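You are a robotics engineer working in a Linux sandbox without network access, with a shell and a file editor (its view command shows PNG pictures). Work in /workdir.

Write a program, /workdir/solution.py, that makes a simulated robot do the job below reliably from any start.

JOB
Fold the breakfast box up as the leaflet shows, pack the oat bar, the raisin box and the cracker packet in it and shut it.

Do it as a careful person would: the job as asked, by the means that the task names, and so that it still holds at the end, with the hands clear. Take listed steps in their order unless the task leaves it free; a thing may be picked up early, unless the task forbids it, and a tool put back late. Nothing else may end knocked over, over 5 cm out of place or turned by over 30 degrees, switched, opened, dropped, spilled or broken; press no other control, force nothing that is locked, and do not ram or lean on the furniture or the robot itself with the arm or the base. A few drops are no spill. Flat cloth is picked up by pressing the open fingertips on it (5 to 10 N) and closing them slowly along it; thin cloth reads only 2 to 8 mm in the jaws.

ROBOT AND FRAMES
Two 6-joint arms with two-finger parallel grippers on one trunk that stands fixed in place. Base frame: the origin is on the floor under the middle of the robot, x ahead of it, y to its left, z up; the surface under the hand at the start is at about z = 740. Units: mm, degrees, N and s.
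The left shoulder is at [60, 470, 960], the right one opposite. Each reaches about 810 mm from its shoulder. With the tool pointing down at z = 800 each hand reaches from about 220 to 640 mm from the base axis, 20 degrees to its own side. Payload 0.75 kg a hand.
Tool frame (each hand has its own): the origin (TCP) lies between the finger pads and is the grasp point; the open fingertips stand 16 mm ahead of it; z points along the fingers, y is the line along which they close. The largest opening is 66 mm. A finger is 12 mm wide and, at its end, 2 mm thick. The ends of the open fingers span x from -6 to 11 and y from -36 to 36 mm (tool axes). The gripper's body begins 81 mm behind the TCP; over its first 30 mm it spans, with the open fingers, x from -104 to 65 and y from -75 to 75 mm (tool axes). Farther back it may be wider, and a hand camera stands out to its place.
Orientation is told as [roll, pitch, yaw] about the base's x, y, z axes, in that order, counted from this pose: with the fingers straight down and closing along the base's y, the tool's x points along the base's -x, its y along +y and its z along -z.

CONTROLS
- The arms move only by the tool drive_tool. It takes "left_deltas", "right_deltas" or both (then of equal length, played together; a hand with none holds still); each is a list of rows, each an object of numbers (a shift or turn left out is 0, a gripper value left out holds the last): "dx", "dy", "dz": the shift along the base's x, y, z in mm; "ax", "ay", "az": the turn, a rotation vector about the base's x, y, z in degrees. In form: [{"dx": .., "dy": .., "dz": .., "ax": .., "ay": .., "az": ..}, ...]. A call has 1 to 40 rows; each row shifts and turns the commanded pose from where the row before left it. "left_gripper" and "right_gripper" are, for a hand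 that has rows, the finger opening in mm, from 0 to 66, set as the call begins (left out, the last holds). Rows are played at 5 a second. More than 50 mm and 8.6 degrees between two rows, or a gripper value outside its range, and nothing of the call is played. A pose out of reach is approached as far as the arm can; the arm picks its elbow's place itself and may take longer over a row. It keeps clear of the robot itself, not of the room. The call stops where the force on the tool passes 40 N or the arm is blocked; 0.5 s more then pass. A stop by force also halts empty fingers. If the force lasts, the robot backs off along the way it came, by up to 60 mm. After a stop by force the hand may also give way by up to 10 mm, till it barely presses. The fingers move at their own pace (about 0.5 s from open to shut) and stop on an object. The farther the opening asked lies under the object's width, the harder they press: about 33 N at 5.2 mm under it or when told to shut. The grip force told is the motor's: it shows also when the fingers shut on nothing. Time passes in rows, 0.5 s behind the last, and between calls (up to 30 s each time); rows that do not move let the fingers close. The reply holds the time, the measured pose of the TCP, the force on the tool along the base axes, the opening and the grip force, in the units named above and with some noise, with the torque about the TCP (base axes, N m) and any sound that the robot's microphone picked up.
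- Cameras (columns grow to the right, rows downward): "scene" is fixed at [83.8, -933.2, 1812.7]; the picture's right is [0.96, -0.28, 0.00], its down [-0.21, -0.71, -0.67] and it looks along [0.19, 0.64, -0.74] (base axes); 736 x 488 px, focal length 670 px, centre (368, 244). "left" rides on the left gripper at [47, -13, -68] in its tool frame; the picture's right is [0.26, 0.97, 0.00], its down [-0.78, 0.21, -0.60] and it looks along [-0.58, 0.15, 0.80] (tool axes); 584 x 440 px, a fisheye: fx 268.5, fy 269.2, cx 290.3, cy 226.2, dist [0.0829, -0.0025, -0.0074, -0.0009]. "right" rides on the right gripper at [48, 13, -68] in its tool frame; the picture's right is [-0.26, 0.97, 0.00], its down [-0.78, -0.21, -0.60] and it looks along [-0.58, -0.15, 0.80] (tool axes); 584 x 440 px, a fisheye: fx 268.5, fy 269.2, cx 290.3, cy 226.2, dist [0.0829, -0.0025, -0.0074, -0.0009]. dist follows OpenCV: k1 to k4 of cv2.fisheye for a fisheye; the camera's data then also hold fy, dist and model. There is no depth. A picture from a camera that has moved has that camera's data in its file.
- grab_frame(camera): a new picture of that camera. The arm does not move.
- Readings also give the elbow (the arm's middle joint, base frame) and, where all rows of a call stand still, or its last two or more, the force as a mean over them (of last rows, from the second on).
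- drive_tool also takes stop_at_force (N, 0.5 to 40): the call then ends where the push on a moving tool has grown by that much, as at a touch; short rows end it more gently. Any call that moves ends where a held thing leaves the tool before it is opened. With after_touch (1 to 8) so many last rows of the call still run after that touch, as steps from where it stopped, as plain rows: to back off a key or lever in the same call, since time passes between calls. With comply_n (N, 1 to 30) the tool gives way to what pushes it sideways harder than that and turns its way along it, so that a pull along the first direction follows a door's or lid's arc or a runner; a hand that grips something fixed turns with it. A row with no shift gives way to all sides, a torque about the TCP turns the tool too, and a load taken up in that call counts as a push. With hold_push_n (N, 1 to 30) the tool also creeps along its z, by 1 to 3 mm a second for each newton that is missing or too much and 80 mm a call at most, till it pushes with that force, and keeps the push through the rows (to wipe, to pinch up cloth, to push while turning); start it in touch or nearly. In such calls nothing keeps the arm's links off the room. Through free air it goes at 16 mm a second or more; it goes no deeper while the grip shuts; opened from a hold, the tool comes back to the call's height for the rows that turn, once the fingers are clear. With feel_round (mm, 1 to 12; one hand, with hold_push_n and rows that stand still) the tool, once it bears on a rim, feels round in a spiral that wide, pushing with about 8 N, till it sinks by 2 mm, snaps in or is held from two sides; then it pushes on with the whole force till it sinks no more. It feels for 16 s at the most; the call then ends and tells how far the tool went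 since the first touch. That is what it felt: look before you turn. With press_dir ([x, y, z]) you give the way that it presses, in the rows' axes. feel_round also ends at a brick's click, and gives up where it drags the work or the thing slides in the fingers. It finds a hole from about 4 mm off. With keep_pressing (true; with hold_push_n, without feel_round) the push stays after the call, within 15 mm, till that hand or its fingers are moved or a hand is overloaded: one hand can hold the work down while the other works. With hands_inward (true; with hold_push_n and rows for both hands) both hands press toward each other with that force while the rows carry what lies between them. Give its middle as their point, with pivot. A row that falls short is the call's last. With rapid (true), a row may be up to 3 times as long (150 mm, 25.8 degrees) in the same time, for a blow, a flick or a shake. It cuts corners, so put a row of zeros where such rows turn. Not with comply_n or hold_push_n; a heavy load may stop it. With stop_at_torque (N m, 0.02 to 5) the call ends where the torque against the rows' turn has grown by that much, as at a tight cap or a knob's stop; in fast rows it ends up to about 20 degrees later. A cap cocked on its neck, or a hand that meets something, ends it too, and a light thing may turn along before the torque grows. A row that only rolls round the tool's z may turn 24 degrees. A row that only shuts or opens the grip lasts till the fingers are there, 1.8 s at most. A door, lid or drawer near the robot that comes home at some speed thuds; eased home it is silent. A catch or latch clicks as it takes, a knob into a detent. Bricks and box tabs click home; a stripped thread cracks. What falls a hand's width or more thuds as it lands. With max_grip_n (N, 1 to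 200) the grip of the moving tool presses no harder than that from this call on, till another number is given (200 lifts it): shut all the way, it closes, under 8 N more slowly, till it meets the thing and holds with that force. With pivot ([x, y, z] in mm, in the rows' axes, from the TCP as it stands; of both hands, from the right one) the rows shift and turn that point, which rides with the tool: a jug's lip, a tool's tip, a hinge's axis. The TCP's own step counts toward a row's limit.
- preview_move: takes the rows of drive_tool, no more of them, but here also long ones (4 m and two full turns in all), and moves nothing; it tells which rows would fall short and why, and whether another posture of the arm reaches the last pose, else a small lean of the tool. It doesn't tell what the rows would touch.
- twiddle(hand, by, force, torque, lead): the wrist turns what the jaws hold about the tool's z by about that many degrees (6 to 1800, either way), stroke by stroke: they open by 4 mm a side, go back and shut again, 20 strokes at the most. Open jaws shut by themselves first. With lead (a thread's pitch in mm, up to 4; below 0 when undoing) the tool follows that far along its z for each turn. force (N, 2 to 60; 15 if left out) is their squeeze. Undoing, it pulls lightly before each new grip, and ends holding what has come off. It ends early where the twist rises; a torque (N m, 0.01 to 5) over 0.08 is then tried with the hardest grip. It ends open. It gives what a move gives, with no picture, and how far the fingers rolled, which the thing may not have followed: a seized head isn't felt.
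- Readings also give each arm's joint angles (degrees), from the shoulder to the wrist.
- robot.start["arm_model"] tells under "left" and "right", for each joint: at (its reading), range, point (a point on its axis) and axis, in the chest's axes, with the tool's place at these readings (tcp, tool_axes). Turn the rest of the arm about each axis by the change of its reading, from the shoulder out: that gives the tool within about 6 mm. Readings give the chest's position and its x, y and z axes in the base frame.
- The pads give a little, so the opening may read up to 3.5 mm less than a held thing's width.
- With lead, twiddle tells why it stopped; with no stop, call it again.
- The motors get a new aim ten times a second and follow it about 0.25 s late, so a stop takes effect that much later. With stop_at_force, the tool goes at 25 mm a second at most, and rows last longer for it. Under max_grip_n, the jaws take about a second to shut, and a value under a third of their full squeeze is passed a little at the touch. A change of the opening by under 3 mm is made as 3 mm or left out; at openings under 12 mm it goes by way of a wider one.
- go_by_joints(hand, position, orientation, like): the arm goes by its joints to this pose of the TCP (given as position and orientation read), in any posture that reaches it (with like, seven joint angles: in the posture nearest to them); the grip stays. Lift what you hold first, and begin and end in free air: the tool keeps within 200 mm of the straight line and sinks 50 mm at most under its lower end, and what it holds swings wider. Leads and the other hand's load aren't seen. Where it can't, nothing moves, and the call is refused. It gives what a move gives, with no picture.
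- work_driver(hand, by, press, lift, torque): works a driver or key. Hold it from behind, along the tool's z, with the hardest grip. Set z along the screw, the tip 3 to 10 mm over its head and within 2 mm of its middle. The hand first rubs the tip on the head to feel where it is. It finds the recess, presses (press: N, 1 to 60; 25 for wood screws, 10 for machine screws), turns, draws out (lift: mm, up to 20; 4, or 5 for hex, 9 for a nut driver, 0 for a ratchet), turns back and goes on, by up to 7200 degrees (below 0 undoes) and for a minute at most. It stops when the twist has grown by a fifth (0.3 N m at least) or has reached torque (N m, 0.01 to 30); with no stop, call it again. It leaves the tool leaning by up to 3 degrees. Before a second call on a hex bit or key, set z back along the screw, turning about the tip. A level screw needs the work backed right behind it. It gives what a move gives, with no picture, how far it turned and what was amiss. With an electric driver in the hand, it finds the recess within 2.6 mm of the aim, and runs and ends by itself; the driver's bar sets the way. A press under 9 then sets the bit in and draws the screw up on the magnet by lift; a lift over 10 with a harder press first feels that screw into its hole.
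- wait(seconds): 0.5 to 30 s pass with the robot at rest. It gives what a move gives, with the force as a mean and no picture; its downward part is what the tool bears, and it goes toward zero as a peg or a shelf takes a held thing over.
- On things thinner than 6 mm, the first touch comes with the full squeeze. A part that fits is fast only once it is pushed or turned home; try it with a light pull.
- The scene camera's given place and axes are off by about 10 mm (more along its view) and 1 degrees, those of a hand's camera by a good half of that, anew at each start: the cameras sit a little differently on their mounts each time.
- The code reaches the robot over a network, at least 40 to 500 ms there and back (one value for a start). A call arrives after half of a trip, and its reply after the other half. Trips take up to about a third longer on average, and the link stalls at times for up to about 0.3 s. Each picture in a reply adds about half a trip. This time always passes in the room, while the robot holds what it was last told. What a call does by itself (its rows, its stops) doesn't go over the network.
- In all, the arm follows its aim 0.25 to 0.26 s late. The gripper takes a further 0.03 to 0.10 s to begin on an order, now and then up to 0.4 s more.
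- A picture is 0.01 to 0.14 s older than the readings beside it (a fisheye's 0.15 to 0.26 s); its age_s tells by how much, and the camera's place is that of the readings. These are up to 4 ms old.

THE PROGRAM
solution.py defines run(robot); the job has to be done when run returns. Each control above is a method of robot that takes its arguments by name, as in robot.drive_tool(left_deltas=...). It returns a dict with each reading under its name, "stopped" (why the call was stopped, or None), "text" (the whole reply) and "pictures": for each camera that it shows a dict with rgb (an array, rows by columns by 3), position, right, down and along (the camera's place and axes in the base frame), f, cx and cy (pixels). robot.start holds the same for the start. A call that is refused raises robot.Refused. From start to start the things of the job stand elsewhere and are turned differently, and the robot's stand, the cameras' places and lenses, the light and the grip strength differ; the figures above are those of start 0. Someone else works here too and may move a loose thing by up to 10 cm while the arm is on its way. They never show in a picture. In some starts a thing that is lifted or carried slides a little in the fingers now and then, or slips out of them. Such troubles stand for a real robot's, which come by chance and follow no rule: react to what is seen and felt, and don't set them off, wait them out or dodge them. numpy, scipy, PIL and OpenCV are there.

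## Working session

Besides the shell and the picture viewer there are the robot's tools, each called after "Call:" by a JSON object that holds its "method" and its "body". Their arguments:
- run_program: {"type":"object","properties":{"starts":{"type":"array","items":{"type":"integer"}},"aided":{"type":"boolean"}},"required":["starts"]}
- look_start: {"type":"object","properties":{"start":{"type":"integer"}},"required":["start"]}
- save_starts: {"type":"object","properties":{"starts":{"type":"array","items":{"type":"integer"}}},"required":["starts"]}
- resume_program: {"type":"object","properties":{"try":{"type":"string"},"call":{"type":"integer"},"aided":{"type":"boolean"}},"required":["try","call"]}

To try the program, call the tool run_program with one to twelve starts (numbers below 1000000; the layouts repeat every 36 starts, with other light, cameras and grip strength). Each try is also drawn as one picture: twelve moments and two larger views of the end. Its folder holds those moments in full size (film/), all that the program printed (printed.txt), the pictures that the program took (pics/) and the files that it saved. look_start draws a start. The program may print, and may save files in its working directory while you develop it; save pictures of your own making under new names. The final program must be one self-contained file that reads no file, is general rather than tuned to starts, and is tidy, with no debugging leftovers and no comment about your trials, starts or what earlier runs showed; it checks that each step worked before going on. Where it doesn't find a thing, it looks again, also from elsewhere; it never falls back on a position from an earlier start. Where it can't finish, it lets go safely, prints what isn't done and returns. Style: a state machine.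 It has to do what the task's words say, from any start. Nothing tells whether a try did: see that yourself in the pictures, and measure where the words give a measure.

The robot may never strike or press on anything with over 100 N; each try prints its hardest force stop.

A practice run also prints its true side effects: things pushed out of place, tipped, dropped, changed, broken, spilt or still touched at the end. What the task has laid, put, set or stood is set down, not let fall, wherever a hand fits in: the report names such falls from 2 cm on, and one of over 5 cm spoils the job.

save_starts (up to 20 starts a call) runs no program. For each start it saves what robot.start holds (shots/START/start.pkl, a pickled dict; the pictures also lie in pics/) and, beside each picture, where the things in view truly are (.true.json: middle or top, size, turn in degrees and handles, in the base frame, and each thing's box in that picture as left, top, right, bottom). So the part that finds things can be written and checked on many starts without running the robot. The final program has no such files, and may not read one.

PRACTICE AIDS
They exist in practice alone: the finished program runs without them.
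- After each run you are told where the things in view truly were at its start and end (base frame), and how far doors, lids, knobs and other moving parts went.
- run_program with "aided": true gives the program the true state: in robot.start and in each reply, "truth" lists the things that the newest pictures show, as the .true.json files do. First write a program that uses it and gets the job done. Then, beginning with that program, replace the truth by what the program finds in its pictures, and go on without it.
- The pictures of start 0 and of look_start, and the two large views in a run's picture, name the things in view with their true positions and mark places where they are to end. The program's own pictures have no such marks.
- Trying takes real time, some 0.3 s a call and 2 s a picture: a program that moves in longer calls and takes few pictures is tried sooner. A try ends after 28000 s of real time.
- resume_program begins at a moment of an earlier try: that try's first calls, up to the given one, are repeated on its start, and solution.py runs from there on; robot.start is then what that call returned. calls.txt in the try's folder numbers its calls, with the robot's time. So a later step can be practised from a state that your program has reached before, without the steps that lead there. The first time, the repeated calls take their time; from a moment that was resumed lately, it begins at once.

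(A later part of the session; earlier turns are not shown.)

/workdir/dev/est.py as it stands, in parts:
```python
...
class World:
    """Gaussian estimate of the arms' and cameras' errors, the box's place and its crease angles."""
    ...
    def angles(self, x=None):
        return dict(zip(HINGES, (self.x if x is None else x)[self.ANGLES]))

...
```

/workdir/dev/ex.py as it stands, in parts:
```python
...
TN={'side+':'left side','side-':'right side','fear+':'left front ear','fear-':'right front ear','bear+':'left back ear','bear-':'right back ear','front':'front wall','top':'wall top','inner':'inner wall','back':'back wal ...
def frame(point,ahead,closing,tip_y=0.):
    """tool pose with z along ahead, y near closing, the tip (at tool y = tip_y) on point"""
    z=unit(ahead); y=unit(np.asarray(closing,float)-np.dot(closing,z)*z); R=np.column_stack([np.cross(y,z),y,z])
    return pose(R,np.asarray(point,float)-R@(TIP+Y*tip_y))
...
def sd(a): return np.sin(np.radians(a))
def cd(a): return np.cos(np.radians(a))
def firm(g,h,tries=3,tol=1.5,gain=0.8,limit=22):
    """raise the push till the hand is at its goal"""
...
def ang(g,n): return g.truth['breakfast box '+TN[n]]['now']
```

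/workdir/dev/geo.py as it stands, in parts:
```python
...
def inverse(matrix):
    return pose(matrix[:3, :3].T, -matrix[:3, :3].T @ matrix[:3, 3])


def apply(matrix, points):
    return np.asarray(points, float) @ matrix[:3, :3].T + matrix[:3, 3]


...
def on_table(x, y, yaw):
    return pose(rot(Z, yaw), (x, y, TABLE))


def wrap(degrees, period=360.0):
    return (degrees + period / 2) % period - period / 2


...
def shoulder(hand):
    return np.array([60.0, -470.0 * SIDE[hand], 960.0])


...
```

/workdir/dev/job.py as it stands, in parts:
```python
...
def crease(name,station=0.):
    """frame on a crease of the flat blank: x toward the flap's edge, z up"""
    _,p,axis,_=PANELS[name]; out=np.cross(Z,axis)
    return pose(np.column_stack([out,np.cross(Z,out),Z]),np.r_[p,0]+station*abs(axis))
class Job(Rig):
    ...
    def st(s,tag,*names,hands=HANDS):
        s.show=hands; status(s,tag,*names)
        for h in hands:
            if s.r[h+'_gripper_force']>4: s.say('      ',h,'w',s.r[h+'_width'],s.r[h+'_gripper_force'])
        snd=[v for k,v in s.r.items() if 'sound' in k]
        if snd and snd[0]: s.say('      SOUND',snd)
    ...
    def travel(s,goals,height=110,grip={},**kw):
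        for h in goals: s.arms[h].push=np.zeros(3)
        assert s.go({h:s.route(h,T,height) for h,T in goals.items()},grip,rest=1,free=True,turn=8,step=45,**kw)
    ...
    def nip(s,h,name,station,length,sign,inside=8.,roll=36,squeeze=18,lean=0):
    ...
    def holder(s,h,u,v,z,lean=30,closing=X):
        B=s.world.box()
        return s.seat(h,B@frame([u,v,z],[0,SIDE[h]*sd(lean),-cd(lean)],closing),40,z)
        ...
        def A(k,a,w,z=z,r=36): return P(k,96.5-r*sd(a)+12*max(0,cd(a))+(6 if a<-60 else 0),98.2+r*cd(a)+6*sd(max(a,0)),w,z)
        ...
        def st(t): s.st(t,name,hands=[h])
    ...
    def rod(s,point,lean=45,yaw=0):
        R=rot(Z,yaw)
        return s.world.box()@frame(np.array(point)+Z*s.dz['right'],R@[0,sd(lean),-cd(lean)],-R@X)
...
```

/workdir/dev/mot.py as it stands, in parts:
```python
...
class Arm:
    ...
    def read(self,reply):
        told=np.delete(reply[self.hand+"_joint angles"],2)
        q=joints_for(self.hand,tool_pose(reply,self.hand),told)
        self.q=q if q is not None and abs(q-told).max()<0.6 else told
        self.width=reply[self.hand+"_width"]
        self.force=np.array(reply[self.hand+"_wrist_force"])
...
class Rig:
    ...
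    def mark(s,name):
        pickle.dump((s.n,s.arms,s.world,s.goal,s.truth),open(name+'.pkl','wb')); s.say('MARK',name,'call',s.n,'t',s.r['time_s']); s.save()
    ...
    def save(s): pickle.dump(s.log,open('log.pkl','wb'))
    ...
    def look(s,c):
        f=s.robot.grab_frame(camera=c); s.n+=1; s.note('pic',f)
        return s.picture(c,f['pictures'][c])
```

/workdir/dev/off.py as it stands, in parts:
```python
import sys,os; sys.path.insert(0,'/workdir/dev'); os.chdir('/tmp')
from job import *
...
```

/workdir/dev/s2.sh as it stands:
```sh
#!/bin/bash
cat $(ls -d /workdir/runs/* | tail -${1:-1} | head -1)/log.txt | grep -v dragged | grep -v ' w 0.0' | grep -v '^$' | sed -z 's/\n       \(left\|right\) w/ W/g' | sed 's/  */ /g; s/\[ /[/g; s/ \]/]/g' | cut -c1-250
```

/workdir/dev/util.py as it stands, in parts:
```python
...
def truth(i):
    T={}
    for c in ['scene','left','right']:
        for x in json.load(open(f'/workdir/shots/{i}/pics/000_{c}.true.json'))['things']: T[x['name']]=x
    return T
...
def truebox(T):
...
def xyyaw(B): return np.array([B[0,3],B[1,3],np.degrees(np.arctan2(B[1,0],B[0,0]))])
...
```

Call:
{"method": "resume_program", "body": {"try": "runs/059_start10", "call": 229, "aided": true}}

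```text
start 10: the program ran to its end; ended at 470 s after 36 calls; force stops 1, the hardest at 49 N; side effects: none; picture: runs/060_start10/film.png
truly, at the start (base frame, mm): breakfast box middle [335.0, -22.0, 741.0], turned 175.0 degrees; oat bar middle [253.0, 392.0, 750.0], turned -6.0 degrees; breakfast box inside top [335.0, -24.0, 743.0], turned 175.0 degrees; raisin box middle [420.0, 389.0, 749.0], turned 81.0 degrees; cracker packet middle [583.0, 158.0, 750.0], turned 11.0 degrees; breakfast box right side middle [215.0, -12.0, 741.0], turned to 0.0 degrees (shut 90.0, open 0.0); breakfast box back wall middle [324.0, -148.0, 741.0], turned to -0.0 degrees (shut 90.0, open 0.0); breakfast box front wall middle [346.0, 103.0, 741.0], turned to -0.0 degrees (shut 90.0, open 0.0); breakfast box right back ear middle [204.0, -136.0, 741.0], turned to 0.0 degrees (shut 90.0, open 0.0); breakfast box right front ear middle [226.0, 115.0, 741.0], turned to -0.0 degrees (shut 90.0, open 0.0); breakfast box wall top middle [348.0, 130.0, 741.0], turned to -0.0 degrees (shut 90.0, open 0.0); breakfast box left side middle [455.0, -33.0, 741.0], turned to 0.0 degrees (shut 90.0, open 0.0); breakfast box inner wall middle [351.0, 157.0, 741.0], turned to 0.0 degrees (shut 90.0, open 0.0); breakfast box left back ear middle [444.0, -158.0, 741.0], turned to 0.0 degrees (shut 90.0, open 0.0); breakfast box left front ear middle [466.0, 94.0, 741.0], turned to -0.0 degrees (shut 90.0, open 0.0); breakfast box lid middle [313.0, -268.0, 741.0], turned to 0.0 degrees (shut 90.0, open 0.0)
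truly, at the end (base frame, mm): breakfast box middle [352.0, 227.0, 741.0], turned -163.0 degrees; oat bar middle [253.0, 392.0, 750.0], turned -6.0 degrees; breakfast box inside top [353.0, 225.0, 743.0], turned -163.0 degrees; raisin box middle [420.0, 389.0, 749.0], turned 81.0 degrees; cracker packet middle [583.0, 158.0, 750.0], turned 11.0 degrees; breakfast box lid middle [421.0, 2.0, 798.0], turned to 2.1 degrees (shut 90.0, open 0.0); breakfast box lid flap middle [451.0, -93.0, 853.0], turned to 29.4 degrees (shut 90.0, open 0.0); breakfast box left lid wing middle [528.0, 32.0, 800.0], turned to 0.5 degrees (shut 90.0, open 0.0); leaflet middle [717.0, -127.0, 873.0], turned -76.0 degrees; breakfast box right lid wing middle [317.0, -29.0, 807.0], turned to 25.7 degrees (shut 90.0, open 0.0); breakfast box back wall middle [389.0, 108.0, 750.0], turned to 21.8 degrees (shut 90.0, open 0.0); breakfast box left back ear middle [448.0, 152.0, 766.0], turned to 87.8 degrees (shut 90.0, open 0.0); breakfast box right back ear middle [315.0, 111.0, 766.0], turned to 87.7 degrees (shut 90.0, open 0.0); breakfast box left side middle [445.0, 255.0, 766.0], turned to 88.5 degrees (shut 90.0, open 0.0); breakfast box right side middle [260.0, 198.0, 766.0], turned to 89.2 degrees (shut 90.0, open 0.0); breakfast box wall top middle [323.0, 321.0, 790.0], turned to 76.4 degrees (shut 90.0, open 0.0)
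truly, parts that move: breakfast box right side turns from 90 (shut) to 0 (open) degrees: 0 at the start, 0 to 89.4 on the way, 89.2 at the end; breakfast box back wall turns from 90 (shut) to 0 (open) degrees: -0 at the start, -0 to 25.1 on the way, 21.8 at the end; breakfast box front wall turns from 90 (shut) to 0 (open) degrees: -0 at the start, -0 to 89.6 on the way, 89.6 at the end; breakfast box right back ear turns from 90 (shut) to 0 (open) degrees: 0 at the start, 0 to 88.7 on the way, 87.7 at the end; breakfast box right front ear turns from 90 (shut) to 0 (open) degrees: -0 at the start, -0 to -0 on the way, -0 at the end; breakfast box wall top turns from 90 (shut) to 0 (open) degrees: -0 at the start, -0 to 76.4 on the way, 76.4 at the end; breakfast box left side turns from 90 (shut) to 0 (open) degrees: 0 at the start, 0 to 88.5 on the way, 88.5 at the end; breakfast box inner wall turns from 90 (shut) to 0 (open) degrees: 0 at the start, 0 to 103.2 on the way, 102.5 at the end
```

```bash
cd /workdir; bash dev/s2.sh
```

```text
low 234 box 383,171,-1 tilt6 back 20.7 lid -1.9 tuck 0.9 wing- 0.6 l tip [-24.3 -215.6 32.6] err [0.6 -0.7 1.8] F [1 -1 3] r tip [-12.9 -419.7 109.2] err [-1.2 1. 2.2] F [3 1 -3]
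under 237 box 385,185,0 tilt7 back 17.9 lid 1.8 tuck 3.2 wing- 0.6 l tip [-23.1 -213.9 31.1] err [1.9 1.1 0.4] F [1 0 3] r tip [-122.2 -308.9 6.3] err [2.6 -3.9 -1.9] F [-3 -7 4]
flat 239 box 388,184,-2 tilt20 back 19.8 lid 0.1 tuck 0.3 wing- 16.9 l tip [-26. -209.5 5.6] err [-0.9 5.3 -1.] F [-6 11 27] r tip [-126.3 -305.9 5.4] err [-1.5 -0.8 -2.8] F [-3 -6 3]
arc60 240 box 388,183,-1 tilt20 back 19.8 lid 0.1 tuck 0.3 wing- 32.6 r tip [-121.4 -308.2 15.1] err [-7.2 -2.9 -8.6] F [1 -3 -16]
arc110 241 box 389,185,-1 tilt20 back 19.8 lid 0.1 tuck 0.3 wing- 55.1 r tip [-106.9 -307. 23.2] err [-16.2 -1.7 -7.6] F [-17 -14 7]
arc145 242 box 395,190,-360 tilt21 back 20.7 lid 0.1 tuck 0.3 wing- 37.5 r tip [-103.1 -303.4 13.6] err [-29.1 1.9 -8.1] F [-23 -15 15]
STOP stopped in row 3 (right hand): the force on the tool passed its limit at 49 N (the readings are from after the stop); the commanded pose is now the measured one
arc168 243 box 395,190,-360 tilt21 back 20.7 lid 0.0 tuck 0.3 wing- 23.5 r tip [-103.6 -303.7 5.3] err [0. 0. 0.] F [0 -4 4]
free 248 box 373,206,-351 back 21.6 lid -1.2 tuck 0.3 wing- 25.8 l tip [2.5 -218.7 134.8] err [26.9 -3. 30.9] F [1 0 -5] r tip [-123.3 -401. 66.4] err [0.6 -1. 0.6] F [4 3 -6]
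MARK wing1 call 248 t 443.2
low 251 box 373,206,-351 back 21.6 lid -1.2 tuck 0.3 wing+ 0.5 l tip [46.2 -221.1 64.6] err [20.5 -5.3 33.5] F [1 -1 3] r tip [-187.2 -409.8 66.5] err [-0.1 -1.2 0.7] F [4 2 -6]
under 254 box 370,212,-347 back 23.6 lid -1.4 tuck 0.3 wing+ 0.5 l tip [45.4 -220.5 62.3] err [19.7 -4.7 31.3] F [-1 -1 2] r tip [125.5 -306.7 9.7] err [0.7 -1.7 1.4] F [-12 -4 4]
flat 256 box 366,211,-347 tilt21 back 20.9 lid 17.7 tuck 24.1 wing+ 0.5 l tip [40.1 -215.5 30.1] err [14.6 0.1 23.2] F [2 -1 16] r tip [126.7 -310.6 5.3] err [1.8 -5.4 -2.9] F [-13 -5 1]
arc60 257 box 366,212,-347 tilt20 back 20.3 lid 17.0 tuck 33.8 wing+ 0.5 r tip [114.2 -313.3 16.4] err [0.4 -8.2 -7.4] F [-1 -3 -8]
arc110 258 box 366,218,-348 tilt19 back 18.7 lid 10.4 tuck 53.5 wing+ 0.5 r tip [92.4 -320.2 18.5] err [2.4 -15. -12.4] F [17 1 -10]
arc145 259 box 370,223,-351 tilt19 back 18.8 lid 5.6 tuck 57.4 wing+ 0.5 r tip [73.4 -323.5 5.7] err [0.4 -18.2 -16.] F [15 0 -9]
arc168 260 box 371,224,-351 tilt19 back 18.8 lid 5.3 tuck 57.3 wing+ 0.5 r tip [72.7 -323.3 5.1] err [7.3 -18.1 -6.5] F [10 -3 6]
free 265 box 352,227,-343 back 21.8 lid 2.1 tuck 29.4 wing+ 0.5 l tip [40.8 -222.5 133.1] err [15.1 -6.7 29.2] F [1 -2 -5] r tip [125. -401.7 62.9] err [1. -1.7 -3.] F [14 1 -7]
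MARK wing2 call 265 t 469.5
```

```bash
cd /workdir; cat >> dev/job.py <<'E'
    def pin(s,u,v,high=130):
        o='left'; s.sync()
        s.travel({o:s.holder(o,u,v,high)},height=high,grip={o:40})
        s.go({o:s.holder(o,u,v,12)},rest=1,step=20,free=True)
        s.go({o:s.holder(o,u,v,3)},push={o:-13*Z},step=6); s.look('scene'); s.st('pinned','back','lid',hands=[o]); s.pinned=(u,v)
    def unpin(s,high=130):
        s.go({'left':s.holder('left',*s.pinned,high)},push={'left':0*Z},step=25); s.look('scene'); s.st('unpinned','back','lid','wing+','wing-','tuck',hands=[])
    def sync(s):
        T={k:v for k,v in s.truth.items() if v['n']==s.n}
        flat={k:v for k,v in T.items() if k=='breakfast box' or (abs(v.get('now',9))<3 and v['centre'][2]<744)}
        b=s.truth['breakfast box']
        if b['tilt']>3 and 'breakfast box lid' in T:
            l=T['breakfast box lid']; w=[T.get('breakfast box '+TN[n]) for n in ('back',)]
            yaw=b['yaw']-180; B=on_table(*(np.array(l['centre'][:2])+rot(Z,yaw)[:2,1]*246.4),yaw)
        else: B=truebox(flat) if len(flat)>2 and 'breakfast box' in flat else on_table(*b['centre'][:2],b['yaw']-180)
        s.world.x[World.BOX]=xyyaw(B)
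        for i,n in enumerate(HINGES,World.ANGLES.start):
            t=s.truth.get('breakfast box '+TN[n])
            if t: s.world.x[i]=t['now']
        return s.world.box()
    def arc(s,h,name,station,length,sign,top,lean=12):
        E=s.sync()@crease(name,station); a0=s.world.angles()[name]
        side=Y*np.tan(np.radians(lean))*np.sign(E[:3,1]@(E[:3,3]-shoulder(h)))
        def P(r,z,a=5): return E@frame([r,0,z+s.dz[h]+1],side+[-sd(a),0,-cd(a)],sign*X,sign*30)
        s.travel({h:P(length+10,45)},grip={h:60},height=60)
        s.go({h:P(length+8,12)},rest=1,step=15,free=True)
        s.go({h:P(length+5,1)},step=6)
        def tip(a):
            if a<=90: return length*cd(a)+1.5*sd(a)-2*cd(a), max(1,length*sd(a)-6-6*sd(a))
            r=length-9; return r*cd(a)+1.5*sd(a), 1.5+r*sd(a)-1.5*cd(a)
        def N(a): return {h:(4.5+max(0,a-130)/4)*E[:3,:3]@[-sd(a),0,cd(a)]}
        cuts=[a0]+[c for c in (30,90,135,155) if c<top]+[top]
        for lo,hi in zip(cuts,cuts[1:]):
            assert s.go({h:[P(*tip(a)) for a in np.linspace(lo,hi,int((hi-lo)/10)+2)]},push=N(hi),step=10); s.st('arc%d'%hi,name,'lid',hands=[h])
        firm(s,h,2); s.st('firm',name,hands=[h])
        s.go({h:[P(*tip(a)) for a in np.linspace(top,90,5)]+[P(10,length-8),P(25,length+25)]},push={h:0*Z},step=20)
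        s.look(h); s.st('free',name,hands=[])
    def lid_flap(s,name,station,sign,top,hold):
        h='right'; s.pin(*hold)
        for k in range(4):
            s.nip(h,name,station,39.6,sign,inside=16,roll=30); s.look(h); s.st('nipped',name,hands=[])
            if ang(s,name)>9: break
        s.arc(h,name,station,39.6,sign,top,lean=12 if name!='tuck' else 0)
        s.travel({h:s.world.box()@frame([0,-430,130],[0,0.2,-1],-X)}); s.unpin()
E
cat > solution.py <<'E'
import sys; sys.path.insert(0,'/workdir/dev')
from job import *
def run(robot):
    s=g=Job(robot,'/workdir/runs/059_start10/slid.pkl'); g.dz={'left':1.3,'right':1.3}
    try:
        s.go(dict(s.goal)); s.look('scene')
        s.lid_flap('wing-',-262,1,172,(45,-228)); s.mark('wing1')
        s.lid_flap('wing+',-262,-1,172,(-45,-228)); s.mark('wing2')
        s.lid_flap('tuck',0,-1,115,(0,-235)); s.mark('tuck')
    except (Unreachable,AssertionError) as e: g.say('FAIL',repr(e))
    g.save()
E
```

```text
(no output)
```

Call:
{"method": "resume_program", "body": {"try": "runs/059_start10", "call": 229, "aided": true}}

```text
start 10: the program ran to its end; ended at 474 s after 33 calls; force stops 0; side effects: early box lid is still touched; picture: runs/061_start10/film.png
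truly, at the start (base frame, mm): breakfast box middle [335.0, -22.0, 741.0], turned 175.0 degrees; oat bar middle [253.0, 392.0, 750.0], turned -6.0 degrees; breakfast box inside top [335.0, -24.0, 743.0], turned 175.0 degrees; raisin box middle [420.0, 389.0, 749.0], turned 81.0 degrees; cracker packet middle [583.0, 158.0, 750.0], turned 11.0 degrees; breakfast box right side middle [215.0, -12.0, 741.0], turned to 0.0 degrees (shut 90.0, open 0.0); breakfast box back wall middle [324.0, -148.0, 741.0], turned to -0.0 degrees (shut 90.0, open 0.0); breakfast box front wall middle [346.0, 103.0, 741.0], turned to -0.0 degrees (shut 90.0, open 0.0); breakfast box right back ear middle [204.0, -136.0, 741.0], turned to 0.0 degrees (shut 90.0, open 0.0); breakfast box right front ear middle [226.0, 115.0, 741.0], turned to -0.0 degrees (shut 90.0, open 0.0); breakfast box wall top middle [348.0, 130.0, 741.0], turned to -0.0 degrees (shut 90.0, open 0.0); breakfast box left side middle [455.0, -33.0, 741.0], turned to 0.0 degrees (shut 90.0, open 0.0); breakfast box inner wall middle [351.0, 157.0, 741.0], turned to 0.0 degrees (shut 90.0, open 0.0); breakfast box left back ear middle [444.0, -158.0, 741.0], turned to 0.0 degrees (shut 90.0, open 0.0); breakfast box left front ear middle [466.0, 94.0, 741.0], turned to -0.0 degrees (shut 90.0, open 0.0); breakfast box lid middle [313.0, -268.0, 741.0], turned to 0.0 degrees (shut 90.0, open 0.0)
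truly, at the end (base frame, mm): breakfast box middle [376.0, 172.0, 773.0], turned -175.0 degrees; oat bar middle [253.0, 392.0, 750.0], turned -6.0 degrees; breakfast box inside top [376.0, 170.0, 774.0], turned -175.0 degrees; raisin box middle [420.0, 389.0, 749.0], turned 81.0 degrees; cracker packet middle [583.0, 158.0, 750.0], turned 11.0 degrees; breakfast box lid middle [396.0, -68.0, 741.0], turned to 0.1 degrees (shut 90.0, open 0.0); breakfast box right lid wing middle [291.0, -80.0, 755.0], turned to 45.6 degrees (shut 90.0, open 0.0); breakfast box back wall middle [386.0, 52.0, 741.0], turned to 18.3 degrees (shut 90.0, open 0.0); breakfast box right back ear middle [315.0, 65.0, 765.0], turned to 87.8 degrees (shut 90.0, open 0.0); breakfast box lid flap middle [405.0, -184.0, 742.0], turned to 0.9 degrees (shut 90.0, open 0.0); breakfast box left lid wing middle [507.0, -62.0, 742.0], turned to 0.7 degrees (shut 90.0, open 0.0); breakfast box left back ear middle [454.0, 76.0, 766.0], turned to 88.1 degrees (shut 90.0, open 0.0); breakfast box right side middle [280.0, 157.0, 796.0], turned to 89.1 degrees (shut 90.0, open 0.0); breakfast box left side middle [473.0, 173.0, 796.0], turned to 88.5 degrees (shut 90.0, open 0.0); breakfast box inner wall middle [369.0, 254.0, 828.0], turned to 102.5 degrees (shut 90.0, open 0.0); breakfast box right front ear middle [301.0, 252.0, 828.0], turned to 89.6 degrees (shut 90.0, open 0.0)
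truly, parts that move: breakfast box right side turns from 90 (shut) to 0 (open) degrees: 0 at the start, 0 to 89.3 on the way, 89.1 at the end; breakfast box back wall turns from 90 (shut) to 0 (open) degrees: -0 at the start, -0 to 24.5 on the way, 18.3 at the end; breakfast box front wall turns from 90 (shut) to 0 (open) degrees: -0 at the start, -0 to 89.6 on the way, 89.6 at the end; breakfast box right back ear turns from 90 (shut) to 0 (open) degrees: 0 at the start, 0 to 88.6 on the way, 87.8 at the end; breakfast box right front ear turns from 90 (shut) to 0 (open) degrees: -0 at the start, -0 to 89.6 on the way, 89.6 at the end; breakfast box wall top turns from 90 (shut) to 0 (open) degrees: -0 at the start, -0 to 76.4 on the way, 76.4 at the end; breakfast box left side turns from 90 (shut) to 0 (open) degrees: 0 at the start, 0 to 88.5 on the way, 88.5 at the end; breakfast box inner wall turns from 90 (shut) to 0 (open) degrees: 0 at the start, 0 to 103 on the way, 102.5 at the end
```

```bash
cd /workdir; bash dev/s2.sh
```

```text
pinned 235 box 383,166,-1 tilt20 back 19.6 lid 0.0 l tip [43.9 -225.6 5.9] err [-1. 2.3 -1.] F [-1 4 19]
squeeze 240 box 383,166,-1 tilt20 wing- 0.7 r tip [-104.2 -263.6 2.5] err [0.3 -1.5 -0.6] F [-4 -5 20] W 54.1 16.2
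roll 241 box 383,166,-1 tilt20 wing- 14.6 r tip [-101.8 -259.4 13.] err [-3.9 2.7 -4.1] F [-3 -4 13]
nipped 243 box 383,166,-1 tilt20 wing- 14.6
arc30 247 box 383,166,-1 tilt20 wing- 23.1 lid 0.0 r tip [-98.2 -260.1 14.3] err [-3.2 2.4 -1.3] F [-3 -2 -9]
arc90 248 box 389,167,-1 tilt20 wing- 50.4 lid 0.0 r tip [-81.9 -257.3 29.7] err [-18.5 5.4 -2.7] F [-15 -12 5] W 62.1 4.8
arc135 249 box 389,167,-1 tilt20 wing- 86.4 lid 0.0 r tip [-59. -255.3 26.3] err [-17.6 7.2 -2.7] F [-14 -7 6]
arc155 250 box 389,167,-1 tilt20 wing- 85.2 lid 0.0 r tip [-58.3 -254.8 12.9] err [-23.3 8. -7.7] F [-13 -6 7] W 61.9 4.1
arc172 251 box 389,167,-1 tilt20 wing- 79.1 lid 0.0 r tip [-58.4 -256.2 3.8] err [-26.3 6.7 -8.2] F [-12 -5 16] W 61.9 4.5
firm 253 box 386,170,-357 tilt18 wing- 79.4 r tip [-42.6 -260.2 4.9] err [-10.9 2.7 -7.1] F [-17 -5 0] W 62.5 5.8
free 255 box 382,169,-355 tilt19 wing- 45.7
unpinned 258 box 375,177,-355 back 19.1 lid -2.0 wing+ 0.7 wing- 45.6 tuck 0.9
MARK wing1 call 258 t 467.5
pinned 262 box 376,172,-355 tilt18 back 18.3 lid 0.0 l tip [-45.4 -225.3 5.8] err [-0.3 2.6 -1.1] F [-2 6 20]
FAIL Unreachable('right', array([[-0. , -1. , 0. , 376.8],
 [-1. , 0. , 0.2, -258.4],
 [-0.2, 0. , -1. , 885.8],
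 [0. , 0. , 0. , 1.]]), array([[0.1, -1. , -0. , 504.3],
 [-1. , -0.1, -0. , -70.9],
 [0. , 0. , -1. , 850.],
 [0. , 0. , 0. , 1.]]))
```

```bash
cd /workdir; python3 - <<'E'
p='dev/job.py'; t=open(p).read()
old=t[t.index("        def N(a): return {h:(4.5+max(0,a-130)/4)*E[:3,:3]@[-sd(a),0,cd(a)]}\n        cuts="):t.index("        s.go({h:[P(*tip(a)) for a in np.linspace(top,90,5)]+[P(10,length-8),P(25")]
new='''        A=s.arms[h]; f=7.; cuts=[a0]+[c for c in (35,65,95,120,140,158) if c<top-5]+[top]
        for lo,hi in zip(cuts,cuts[1:]):
            n=E[:3,:3]@[-sd(hi),0,cd(hi)] if hi>90 else -E[:3,0]
            assert s.go({h:[P(*tip(a)) for a in np.linspace(lo,hi,int((hi-lo)/10)+2)[1:]]},push={h:f*n},step=10); s.st('arc%d'%hi,name,'lid',hands=[h])
            firm(s,h,2,tol=3); f=np.clip(A.push@n,4,16); s.st('   firm f%d'%f,name,hands=[h])
'''
t=t.replace(old,new)
t=t.replace("s.nip(h,name,station,39.6,sign,inside=16,roll=30)","s.nip(h,name,station,39.6,sign,inside=16,roll=30,lean=0 if name=='tuck' else 15)").replace("lean=12 if name!='tuck'","lean=15 if name!='tuck'")
open(p,'w').write(t)
E
```

```text
(no output)
```

Call:
{"method": "resume_program", "body": {"try": "runs/059_start10", "call": 229, "aided": true}}

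```text
start 10: the program ran to its end; ended at 575 s after 101 calls; force stops 1, the hardest at 40 N; side effects: early box lid is still touched; picture: runs/062_start10/film.png
truly, at the start (base frame, mm): breakfast box middle [335.0, -22.0, 741.0], turned 175.0 degrees; oat bar middle [253.0, 392.0, 750.0], turned -6.0 degrees; breakfast box inside top [335.0, -24.0, 743.0], turned 175.0 degrees; raisin box middle [420.0, 389.0, 749.0], turned 81.0 degrees; cracker packet middle [583.0, 158.0, 750.0], turned 11.0 degrees; breakfast box right side middle [215.0, -12.0, 741.0], turned to 0.0 degrees (shut 90.0, open 0.0); breakfast box back wall middle [324.0, -148.0, 741.0], turned to -0.0 degrees (shut 90.0, open 0.0); breakfast box front wall middle [346.0, 103.0, 741.0], turned to -0.0 degrees (shut 90.0, open 0.0); breakfast box right back ear middle [204.0, -136.0, 741.0], turned to 0.0 degrees (shut 90.0, open 0.0); breakfast box right front ear middle [226.0, 115.0, 741.0], turned to -0.0 degrees (shut 90.0, open 0.0); breakfast box wall top middle [348.0, 130.0, 741.0], turned to -0.0 degrees (shut 90.0, open 0.0); breakfast box left side middle [455.0, -33.0, 741.0], turned to 0.0 degrees (shut 90.0, open 0.0); breakfast box inner wall middle [351.0, 157.0, 741.0], turned to 0.0 degrees (shut 90.0, open 0.0); breakfast box left back ear middle [444.0, -158.0, 741.0], turned to 0.0 degrees (shut 90.0, open 0.0); breakfast box left front ear middle [466.0, 94.0, 741.0], turned to -0.0 degrees (shut 90.0, open 0.0); breakfast box lid middle [313.0, -268.0, 741.0], turned to 0.0 degrees (shut 90.0, open 0.0)
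truly, at the end (base frame, mm): breakfast box middle [387.0, 168.0, 774.0], turned 177.0 degrees; oat bar middle [253.0, 392.0, 750.0], turned -6.0 degrees; breakfast box inside top [387.0, 166.0, 774.0], turned 177.0 degrees; raisin box middle [420.0, 389.0, 749.0], turned 81.0 degrees; cracker packet middle [583.0, 158.0, 750.0], turned 11.0 degrees; breakfast box lid middle [373.0, -72.0, 741.0], turned to -0.0 degrees (shut 90.0, open 0.0); breakfast box lid flap middle [366.0, -188.0, 743.0], turned to 5.3 degrees (shut 90.0, open 0.0); breakfast box right lid wing middle [281.0, -70.0, 760.0], turned to 90.4 degrees (shut 90.0, open 0.0); breakfast box left lid wing middle [461.0, -81.0, 760.0], turned to 99.3 degrees (shut 90.0, open 0.0); breakfast box back wall middle [380.0, 48.0, 741.0], turned to 18.4 degrees (shut 90.0, open 0.0); breakfast box right back ear middle [311.0, 71.0, 766.0], turned to 88.0 degrees (shut 90.0, open 0.0); breakfast box left back ear middle [451.0, 62.0, 766.0], turned to 88.0 degrees (shut 90.0, open 0.0); breakfast box right side middle [290.0, 166.0, 796.0], turned to 88.8 degrees (shut 90.0, open 0.0); breakfast box left side middle [483.0, 155.0, 796.0], turned to 88.6 degrees (shut 90.0, open 0.0); breakfast box inner wall middle [392.0, 250.0, 828.0], turned to 102.4 degrees (shut 90.0, open 0.0); breakfast box wall top middle [392.0, 246.0, 851.0], turned to 76.5 degrees (shut 90.0, open 0.0)
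truly, parts that move: breakfast box right side turns from 90 (shut) to 0 (open) degrees: 0 at the start, 0 to 89.3 on the way, 88.8 at the end; breakfast box back wall turns from 90 (shut) to 0 (open) degrees: -0 at the start, -0 to 24.5 on the way, 18.4 at the end; breakfast box front wall turns from 90 (shut) to 0 (open) degrees: -0 at the start, -0 to 89.6 on the way, 89.6 at the end; breakfast box right back ear turns from 90 (shut) to 0 (open) degrees: 0 at the start, 0 to 88.6 on the way, 88 at the end; breakfast box right front ear turns from 90 (shut) to 0 (open) degrees: -0 at the start, -0 to 89.6 on the way, 89.6 at the end; breakfast box wall top turns from 90 (shut) to 0 (open) degrees: -0 at the start, -0 to 76.5 on the way, 76.5 at the end; breakfast box left side turns from 90 (shut) to 0 (open) degrees: 0 at the start, 0 to 88.6 on the way, 88.6 at the end; breakfast box inner wall turns from 90 (shut) to 0 (open) degrees: 0 at the start, 0 to 103 on the way, 102.4 at the end
```

```bash
cd /workdir; bash dev/s2.sh | sed 's/box [0-9,-]* tilt[0-9]* //'
```

```text
pinned 235 back 19.6 lid 0.0 l tip [44.3 -225.2 5.9] err [-0.7 2.6 -1.] F [0 3 19]
squeeze 240 wing- 0.9 r tip [-104.4 -263.9 3.9] err [0.1 -1.8 -0.5] F [-3 -4 21] W 52.9 15.4
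roll 241 wing- 14.4 r tip [-101.3 -263.4 13.3] err [-3.6 -1.2 -5.] F [-5 -4 13]
nipped 243 wing- 14.4
arc35 247 wing- 25.2 lid 0.0 r tip [-97.7 -262. 14.9] err [-4.2 0.8 -3.1] F [-4 -2 -8]
 firm f9 249 wing- 27.8 r tip [-96.6 -261.6 16.5] err [-3.1 1.1 -1.5] F [-7 -2 -8]
arc65 250 wing- 39.9 lid 0.0 r tip [-89.1 -260.5 23.7] err [-10. 2.3 -5.4] F [-8 -3 -8]
 firm f16 252 wing- 55.8 r tip [-79.3 -259.4 31.6] err [-0.5 3.2 2.4] F [-9 -3 -3] W 62.2 4.2
arc95 253 wing- 91.6 lid 0.0 r tip [-57. -258.8 39.3] err [3.3 3.7 2.4] F [-9 -5 -4]
 firm f11 255 wing- 92.4 r tip [-56.7 -259.3 39.5] err [3.6 3.2 2.6] F [-3 3 -3]
arc120 256 wing- 105.3 lid 0.0 r tip [-50.2 -259.1 33.9] err [-2.5 3.4 0.4] F [-9 -6 7]
 firm f12 258 wing- 108.6 r tip [-48.8 -259.2 33.6] err [-1.1 3.4 0.1] F [-7 -1 7]
arc140 259 wing- 131.2 lid 0.0 r tip [-40.9 -260.4 26.4] err [-1.7 2.3 -0.7] F [-6 -3 10]
 firm f12 259 wing- 131.2 r tip [-40.9 -260.4 26.4] err [-1.7 2.3 -0.7] F [-6 -3 10]
arc158 260 wing- 157.6 lid 0.0 r tip [-34.2 -260.9 17.3] err [-0.2 1.7 -1.8] F [-3 -1 8]
 firm f12 260 wing- 157.6 r tip [-34.2 -260.9 17.3] err [-0.2 1.7 -1.8] F [-3 -1 8]
arc172 261 wing- 172.0 lid 0.0 r tip [-32.9 -261.6 10.8] err [-1.2 1. -1.2] F [-5 -4 13]
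 firm f12 261 wing- 172.0 r tip [-32.9 -261.6 10.8] err [-1.2 1. -1.2] F [-5 -4 13]
free 263 wing- 90.5
unpinned 266 box 385,176,-1 back 20.2 lid -1.3 wing+ 0.5 wing- 90.5 tuck 0.9
MARK wing1 call 266 t 473.4
pinned 270 back 19.1 lid 0.1 l tip [-46.2 -225.3 6.] err [-1.1 2.6 -0.9] F [-3 7 20]
squeeze 277 wing+ 0.5 r tip [104.1 -263.5 3.5] err [-0.4 -1.5 -0.9] F [7 6 23] W 55.5 16.6
roll 278 wing+ 16.0 r tip [95.4 -266.4 12.1] err [-3.2 -4.2 -6.7] F [6 7 18]
nipped 280 wing+ 16.0
arc35 284 wing+ 32.0 lid 0.1 r tip [94.6 -264.8 16.2] err [1.2 -2.1 -1.8] F [18 11 -6]
 firm f7 285 wing+ 32.3 r tip [94.6 -264.8 16.5] err [1.2 -2.1 -1.6] F [16 10 -6]
arc65 286 wing+ 46.6 lid 0.1 r tip [84.4 -271.5 24.4] err [5.5 -8.8 -4.8] F [17 9 -8]
 firm f11 288 wing+ 51.1 r tip [82.4 -270.7 27.1] err [3.7 -8. -2.1] F [9 -3 -6]
arc95 289 wing+ 83.3 lid 0.1 r tip [62.7 -268.8 36.7] err [2.4 -6.1 -0.2] F [16 7 -2]
 firm f11 291 wing+ 84.5 r tip [62.2 -267.1 35.5] err [1.9 -4.6 -1.4] F [15 5 -2]
arc120 292 wing+ 110.8 lid 0.1 r tip [48.3 -267.1 34.] err [0.6 -4.5 0.5] F [13 6 3]
 firm f10 294 wing+ 113.0 r tip [47.2 -267.3 33.8] err [-0.5 -4.6 0.3] F [2 -6 2]
arc140 295 wing+ 132.9 lid 0.1 r tip [39.7 -266. 27.5] err [0.5 -3.4 0.4] F [9 5 3]
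 firm f11 297 wing+ 133.2 r tip [39.8 -265.9 27.3] err [0.6 -3.3 0.2] F [8 3 3]
arc158 298 wing+ 158.3 lid 0.1 r tip [32.4 -266.1 17.6] err [-1.5 -3.4 -1.5] F [4 2 6]
 firm f10 300 wing+ 163.7 r tip [31.1 -266.6 15.4] err [-2.7 -3.8 -3.7] F [0 -3 6]
arc172 301 wing+ 172.0 lid 0.1 r tip [31.2 -265.9 11.2] err [-0.4 -3.2 -0.8] F [1 0 18]
 firm f11 303 wing+ 172.0 r tip [31.4 -265.8 11.3] err [-0.2 -3.1 -0.7] F [-1 -5 18]
free 305 wing+ 99.4
unpinned 308 box 389,176,-3 back 21.8 lid -1.3 wing+ 99.4 wing- 90.4 tuck 0.9
MARK wing2 call 308 t 535.4
pinned 312 back 19.7 lid 0.0 l tip [-2.2 -233.1 5.9] err [-2.1 1.7 -1.] F [-8 9 19]
squeeze 317 tuck 0.7 r tip [-2.6 -356.7 2.1] err [-2.5 -0.7 -1.] F [-5 -7 20] W 55.5 16.9
roll 318 tuck 23.0 r tip [-2.4 -356.1 9.7] err [-2.2 -9.9 -6.3] F [-8 -9 23] W 52.0 15.7
nipped 320 tuck 6.1
squeeze 326 tuck 6.1 r tip [1.4 -374.8 2.7] err [1.7 -20.3 -0.6] F [-9 -15 27] W 35.2 6.2
roll 327 tuck 0.6 r tip [5. -365.1 7.3] err [5.3 -27.6 -3.7] F [-8 -16 17]
nipped 329 tuck 5.3
STOP stopped in row 3 (right hand): the force on the tool passed its limit at 40 N (the readings are from after the stop) (hand on the other arm); the commanded pose is now the measured one
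FAIL AssertionError()
```

```bash
cd /workdir; cat >> dev/job.py <<'E'
    def tuck(s,top=118):
        h,o='right','left'; B=s.sync(); name='tuck'; N=('lid',name); A=s.arms[h]; s.pinned=(0,-215)
        def P(a,r=29): return s.rod([0,-343.2-r*cd(a)-4*sd(a),max(1.5+r*sd(a)-3*cd(a),5)],45)
        s.travel({o:s.holder(o,0,-215,120)},height=130,grip={o:40})
        s.go({o:s.holder(o,0,-215,24)},rest=1,step=20,free=True); s.look('scene'); s.st('low',*N)
        s.travel({h:s.rod([0,-425,25])},height=100,grip={h:0})
        s.go({h:[s.rod([0,-400,8]),s.rod([0,-372,7])]},rest=1,step=12,free=True); s.st('under',*N)
        s.go({o:s.holder(o,0,-215,3)},push={o:-15*Z},step=6); s.look('scene'); s.st('flat',*N)
        f=6; cuts=[20,60,95,top]
        for lo,hi in zip(cuts,cuts[1:]):
            n=B[:3,:3]@[0,sd(hi),cd(hi)]
            assert s.go({h:[P(a) for a in np.linspace(lo,hi,int((hi-lo)/10)+2)[1:]]},push={h:f*n},step=10); s.st('arc%d'%hi,*N,hands=[h])
            firm(s,h,2,tol=3); f=np.clip(A.push@n,4,16); s.st('   firm f%d'%f,name,hands=[h])
        s.go({h:[P(a) for a in np.linspace(top,60,4)]+[s.rod([0,-450,60])]},push={h:0*Z},step=20)
        s.unpin()
E
cat > solution.py <<'E'
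import sys; sys.path.insert(0,'/workdir/dev')
from job import *
def run(robot):
    s=g=Job(robot,'/workdir/runs/062_start10/wing2.pkl'); g.dz={'left':1.3,'right':1.3}
    try:
        s.go(dict(s.goal)); s.look('scene')
        s.tuck(); s.mark('tuck')
    except (Unreachable,AssertionError) as e: g.say('FAIL',repr(e))
    g.save()
E
```

```text
(no output)
```

Call:
{"method": "resume_program", "body": {"try": "runs/062_start10", "call": 308, "aided": true}}

```text
start 10: the program ran to its end; ended at 563 s after 19 calls; force stops 0; side effects: none; picture: runs/063_start10/film.png
truly, at the start (base frame, mm): breakfast box middle [335.0, -22.0, 741.0], turned 175.0 degrees; oat bar middle [253.0, 392.0, 750.0], turned -6.0 degrees; breakfast box inside top [335.0, -24.0, 743.0], turned 175.0 degrees; raisin box middle [420.0, 389.0, 749.0], turned 81.0 degrees; cracker packet middle [583.0, 158.0, 750.0], turned 11.0 degrees; breakfast box right side middle [215.0, -12.0, 741.0], turned to 0.0 degrees (shut 90.0, open 0.0); breakfast box back wall middle [324.0, -148.0, 741.0], turned to -0.0 degrees (shut 90.0, open 0.0); breakfast box front wall middle [346.0, 103.0, 741.0], turned to -0.0 degrees (shut 90.0, open 0.0); breakfast box right back ear middle [204.0, -136.0, 741.0], turned to 0.0 degrees (shut 90.0, open 0.0); breakfast box right front ear middle [226.0, 115.0, 741.0], turned to -0.0 degrees (shut 90.0, open 0.0); breakfast box wall top middle [348.0, 130.0, 741.0], turned to -0.0 degrees (shut 90.0, open 0.0); breakfast box left side middle [455.0, -33.0, 741.0], turned to 0.0 degrees (shut 90.0, open 0.0); breakfast box inner wall middle [351.0, 157.0, 741.0], turned to 0.0 degrees (shut 90.0, open 0.0); breakfast box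 left back ear middle [444.0, -158.0, 741.0], turned to 0.0 degrees (shut 90.0, open 0.0); breakfast box left front ear middle [466.0, 94.0, 741.0], turned to -0.0 degrees (shut 90.0, open 0.0); breakfast box lid middle [313.0, -268.0, 741.0], turned to 0.0 degrees (shut 90.0, open 0.0)
truly, at the end (base frame, mm): breakfast box middle [385.0, 183.0, 741.0], turned 177.0 degrees; oat bar middle [253.0, 392.0, 750.0], turned -6.0 degrees; breakfast box inside top [385.0, 182.0, 743.0], turned 177.0 degrees; cracker packet middle [583.0, 158.0, 750.0], turned 11.0 degrees; breakfast box lid middle [373.0, -52.0, 797.0], turned to -1.2 degrees (shut 90.0, open 0.0); breakfast box left lid wing middle [462.0, -52.0, 815.0], turned to 99.3 degrees (shut 90.0, open 0.0); breakfast box lid flap middle [368.0, -143.0, 852.0], turned to 62.3 degrees (shut 90.0, open 0.0); breakfast box right lid wing middle [281.0, -43.0, 815.0], turned to 90.4 degrees (shut 90.0, open 0.0); breakfast box back wall middle [379.0, 60.0, 751.0], turned to 23.2 degrees (shut 90.0, open 0.0); breakfast box left back ear middle [450.0, 81.0, 766.0], turned to 88.1 degrees (shut 90.0, open 0.0); breakfast box right back ear middle [310.0, 88.0, 766.0], turned to 88.0 degrees (shut 90.0, open 0.0); breakfast box left side middle [482.0, 178.0, 766.0], turned to 88.5 degrees (shut 90.0, open 0.0); breakfast box right side middle [288.0, 188.0, 766.0], turned to 88.8 degrees (shut 90.0, open 0.0); breakfast box wall top middle [390.0, 282.0, 790.0], turned to 76.5 degrees (shut 90.0, open 0.0); breakfast box inner wall middle [390.0, 278.0, 767.0], turned to 102.4 degrees (shut 90.0, open 0.0); breakfast box front wall middle [390.0, 285.0, 766.0], turned to 89.6 degrees (shut 90.0, open 0.0)
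truly, parts that move: breakfast box right side turns from 90 (shut) to 0 (open) degrees: 0 at the start, 0 to 89.3 on the way, 88.8 at the end; breakfast box back wall turns from 90 (shut) to 0 (open) degrees: -0 at the start, -0 to 24.5 on the way, 23.2 at the end; breakfast box front wall turns from 90 (shut) to 0 (open) degrees: -0 at the start, -0 to 89.6 on the way, 89.6 at the end; breakfast box right back ear turns from 90 (shut) to 0 (open) degrees: 0 at the start, 0 to 88.6 on the way, 88 at the end; breakfast box right front ear turns from 90 (shut) to 0 (open) degrees: -0 at the start, -0 to 89.6 on the way, 89.6 at the end; breakfast box wall top turns from 90 (shut) to 0 (open) degrees: -0 at the start, -0 to 76.5 on the way, 76.5 at the end; breakfast box left side turns from 90 (shut) to 0 (open) degrees: 0 at the start, 0 to 88.5 on the way, 88.5 at the end; breakfast box inner wall turns from 90 (shut) to 0 (open) degrees: 0 at the start, 0 to 103 on the way, 102.4 at the end
```

```bash
cd /workdir; bash dev/s2.sh
```

```text
low 313 box 389,175,-3 tilt7 lid -2.0 tuck 0.9 l tip [1. -214.9 29.5] err [0.9 0.1 1.6] F [1 -1 3] r tip [12.5 -430.8 131.8] err [1.1 -0.2 1.8] F [6 4 -2]
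under 315 box 389,175,-3 tilt7 lid -2.0 tuck 0.9 l tip [0.1 -214.4 27.6] err [0.1 0.7 -0.3] F [0 0 2] r tip [-0.8 -372.7 6.9] err [-0.8 -0.6 -1.4] F [-5 -4 5]
flat 317 box 387,172,-3 tilt21 lid 0.1 tuck 32.3 l tip [-0.7 -211.9 5.8] err [-0.6 3. -1.1] F [-3 7 22] r tip [-0.2 -374.7 4.7] err [-0.2 -2.6 -3.5] F [-3 -3 0]
arc60 318 box 387,172,-3 tilt21 lid 0.1 tuck 64.2 r tip [3. -363. 27.] err [2.9 -1.8 0.5] F [-1 -5 -8]
 firm f6 320 box 387,172,-3 tilt21 tuck 67.9 r tip [2.7 -361. 28.4] err [2.6 0.1 1.9] F [1 -3 -6]
arc95 321 box 387,172,-3 tilt21 lid 0.1 tuck 93.6 r tip [1.9 -346.3 32.3] err [1.8 -1.7 0.3] F [-1 -6 -3]
 firm f6 321 box 387,172,-3 tilt21 tuck 93.6 r tip [1.9 -346.3 32.3] err [1.8 -1.7 0.3] F [-1 -6 -3]
arc118 322 box 387,172,-3 tilt21 lid 0.1 tuck 113.0 r tip [2.3 -335.6 28.6] err [2.3 -2.5 -1.2] F [-6 -7 5]
 firm f7 324 box 387,172,-3 tilt21 tuck 115.2 r tip [1.9 -334.4 28.6] err [1.9 -1.3 -1.2] F [-2 -6 3]
unpinned 327 box 385,183,-3 back 23.2 lid -1.2 wing+ 99.3 wing- 90.4 tuck 62.3
MARK tuck call 327 t 562.8
```

```bash
cd /workdir/dev; python3 -c "
from util import *
for i in range(20):
    T=truth(i); b=T['breakfast box']; B=on_table(*b['centre'][:2],b['yaw']-180)
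    o='%2d box %s %4d |'%(i,np.array(b['centre'][:2]).astype(int),wrap(b['yaw']-180))
    for n in ('oat bar','raisin box','cracker packet'):
        if n not in T: o+=' %s missing |'%n; continue
        c=np.array(T[n]['centre']); o+=' %s %4d d%d uv%s|'%(c[:2].astype(int),T[n]['yaw'],np.hypot(c[0]-60,c[1]-470),apply(inverse(B),c)[:2].astype(int))
    print(o, T['oat bar']['size'] if 'oat bar' in T else '', T['leaflet']['centre'][:2] if 'leaflet' in T else '', T['leaflet']['yaw'] if 'leaflet' in T else '')
"
```

```text
 0 box [345 -91]  -24 | [238 213]  -72 d312 uv[-221  234]| [384 201]  -80 d421 uv[-83 282]| [501 196]   21 d519 uv[ 25 325]| [105.0, 36.0, 20.0]  
 1 box [297 -42]  -21 | [374 444] -178 d315 uv[-102  481]| [284 334] -128 d262 uv[-146  346]| [483 199] -101 d502 uv[ 87 291]| [105.0, 36.0, 20.0]  
 2 box [ 403 -248]    6 | [256  19]  -67 d491 uv[-118  280]| [588 141]  -73 d622 uv[224 367]| [338 147]  -64 d426 uv[-23 399]| [105.0, 36.0, 20.0] [688.0, -190.0] -90.0
 3 box [ 464 -266]    8 | [506 202]  112 d520 uv[106 457]| [305  15] -134 d516 uv[-118  300]| [364 107] -175 d473 uv[-47 383]| [105.0, 36.0, 20.0]  
 4 box [ 301 -195]    7 | [253 106]  101 d412 uv[-10 304]| [344  79]   42 d483 uv[ 76 266]| [466 225]  -52 d474 uv[214 396]| [105.0, 36.0, 20.0]  
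 5 box [ 337 -155]   15 | [391 140] -165 d467 uv[128 270]| [546 119]  -85 d599 uv[272 210]| [448 251] -105 d445 uv[212 363]| [105.0, 36.0, 20.0]  
 6 box [ 475 -259]   21 | [328  59]   82 d490 uv[-23 349]| [482 128]   49 d543 uv[145 358]| [625  79]  120 d687 uv[261 261]| [105.0, 36.0, 20.0]  
 7 box [ 345 -253]   13 | [371 179]  144 d425 uv[122 415]| [502 145]   68 d548 uv[242 352]| [398  76] -170 d519 uv[125 308]| [105.0, 36.0, 20.0] [692.0, -207.0] -79.0
 8 box [ 383 -159]   20 | [528 174]  154 d553 uv[250 263]| [526  34]  112 d638 uv[200 132]| [361 187]   11 d413 uv[ 97 332]| [105.0, 36.0, 20.0]  
 9 box [478   0]   12 | [336 332] -125 d308 uv[-69 354]| [592 311]  118 d555 uv[176 280]| [447 304] -109 d421 uv[ 32 303]| [105.0, 36.0, 20.0]  
10 box [335 -22]   -5 | [253 392]   -6 d208 uv[-117  405]| [420 389]   81 d369 uv[ 48 416]| [583 158]   11 d608 uv[231 200]| [105.0, 36.0, 20.0]  
11 box [ 315 -186]  -21 | [257 163]   43 d364 uv[-179  305]| [604 107]  114 d653 uv[164 377]| [414  96] -106 d514 uv[ -8 298]| [105.0, 36.0, 20.0] [675.0, -209.0] -102.0
12 box [ 431 -219]  -30 | [498 162]   15 d535 uv[-132  363]| [468  78]  -36 d565 uv[-116  275]| [318 116]  -30 d438 uv[-265  233]| [105.0, 36.0, 20.0]  
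13 box [ 478 -175]   19 | [555 387]  158 d501 uv[255 506]| [468 212] -141 d482 uv[116 369]| [613 109]  -17 d660 uv[220 224]| [105.0, 36.0, 20.0]  
14 box [341 -52]   19 | [404 244]   15 d411 uv[155 259]| [527 162]  107 d559 uv[245 141]| [219 286] -151 d243 uv[ -5 359]| [105.0, 36.0, 20.0]  
15 box [ 320 -187]    3 | [451 228]  112 d459 uv[152 407]| [300 144]  -66 d404 uv[ -2 331]| [478  47]  -96 d594 uv[170 225]| [105.0, 36.0, 20.0]  
16 box [ 474 -218]   -5 | [379 204]  -15 d415 uv[-131  412]| [301  -3]  -33 d530 uv[-191  199]| [620 209]   81 d617 uv[108 438]| [105.0, 36.0, 20.0]  
17 box [351  16]   16 | [242 282]  119 d261 uv[-31 285]| [339 329] -153 d312 uv[ 74 304]| [522 207]  -14 d531 uv[217 136]| [105.0, 36.0, 20.0]  
18 box [ 460 -187]    8 | [236 118]   12 d393 uv[-179  333]| [403 281]  119 d391 uv[  8 471]| [397  88]   49 d509 uv[-24 281]| [105.0, 36.0, 20.0]  
19 box [306 -73]    5 | [254 378]   13 d214 uv[-12 453]| [420 226]  -86 d434 uv[139 287]| [455 330] -109 d419 uv[183 388]| [105.0, 36.0, 20.0] [665.0, -170.0] -95.0
```

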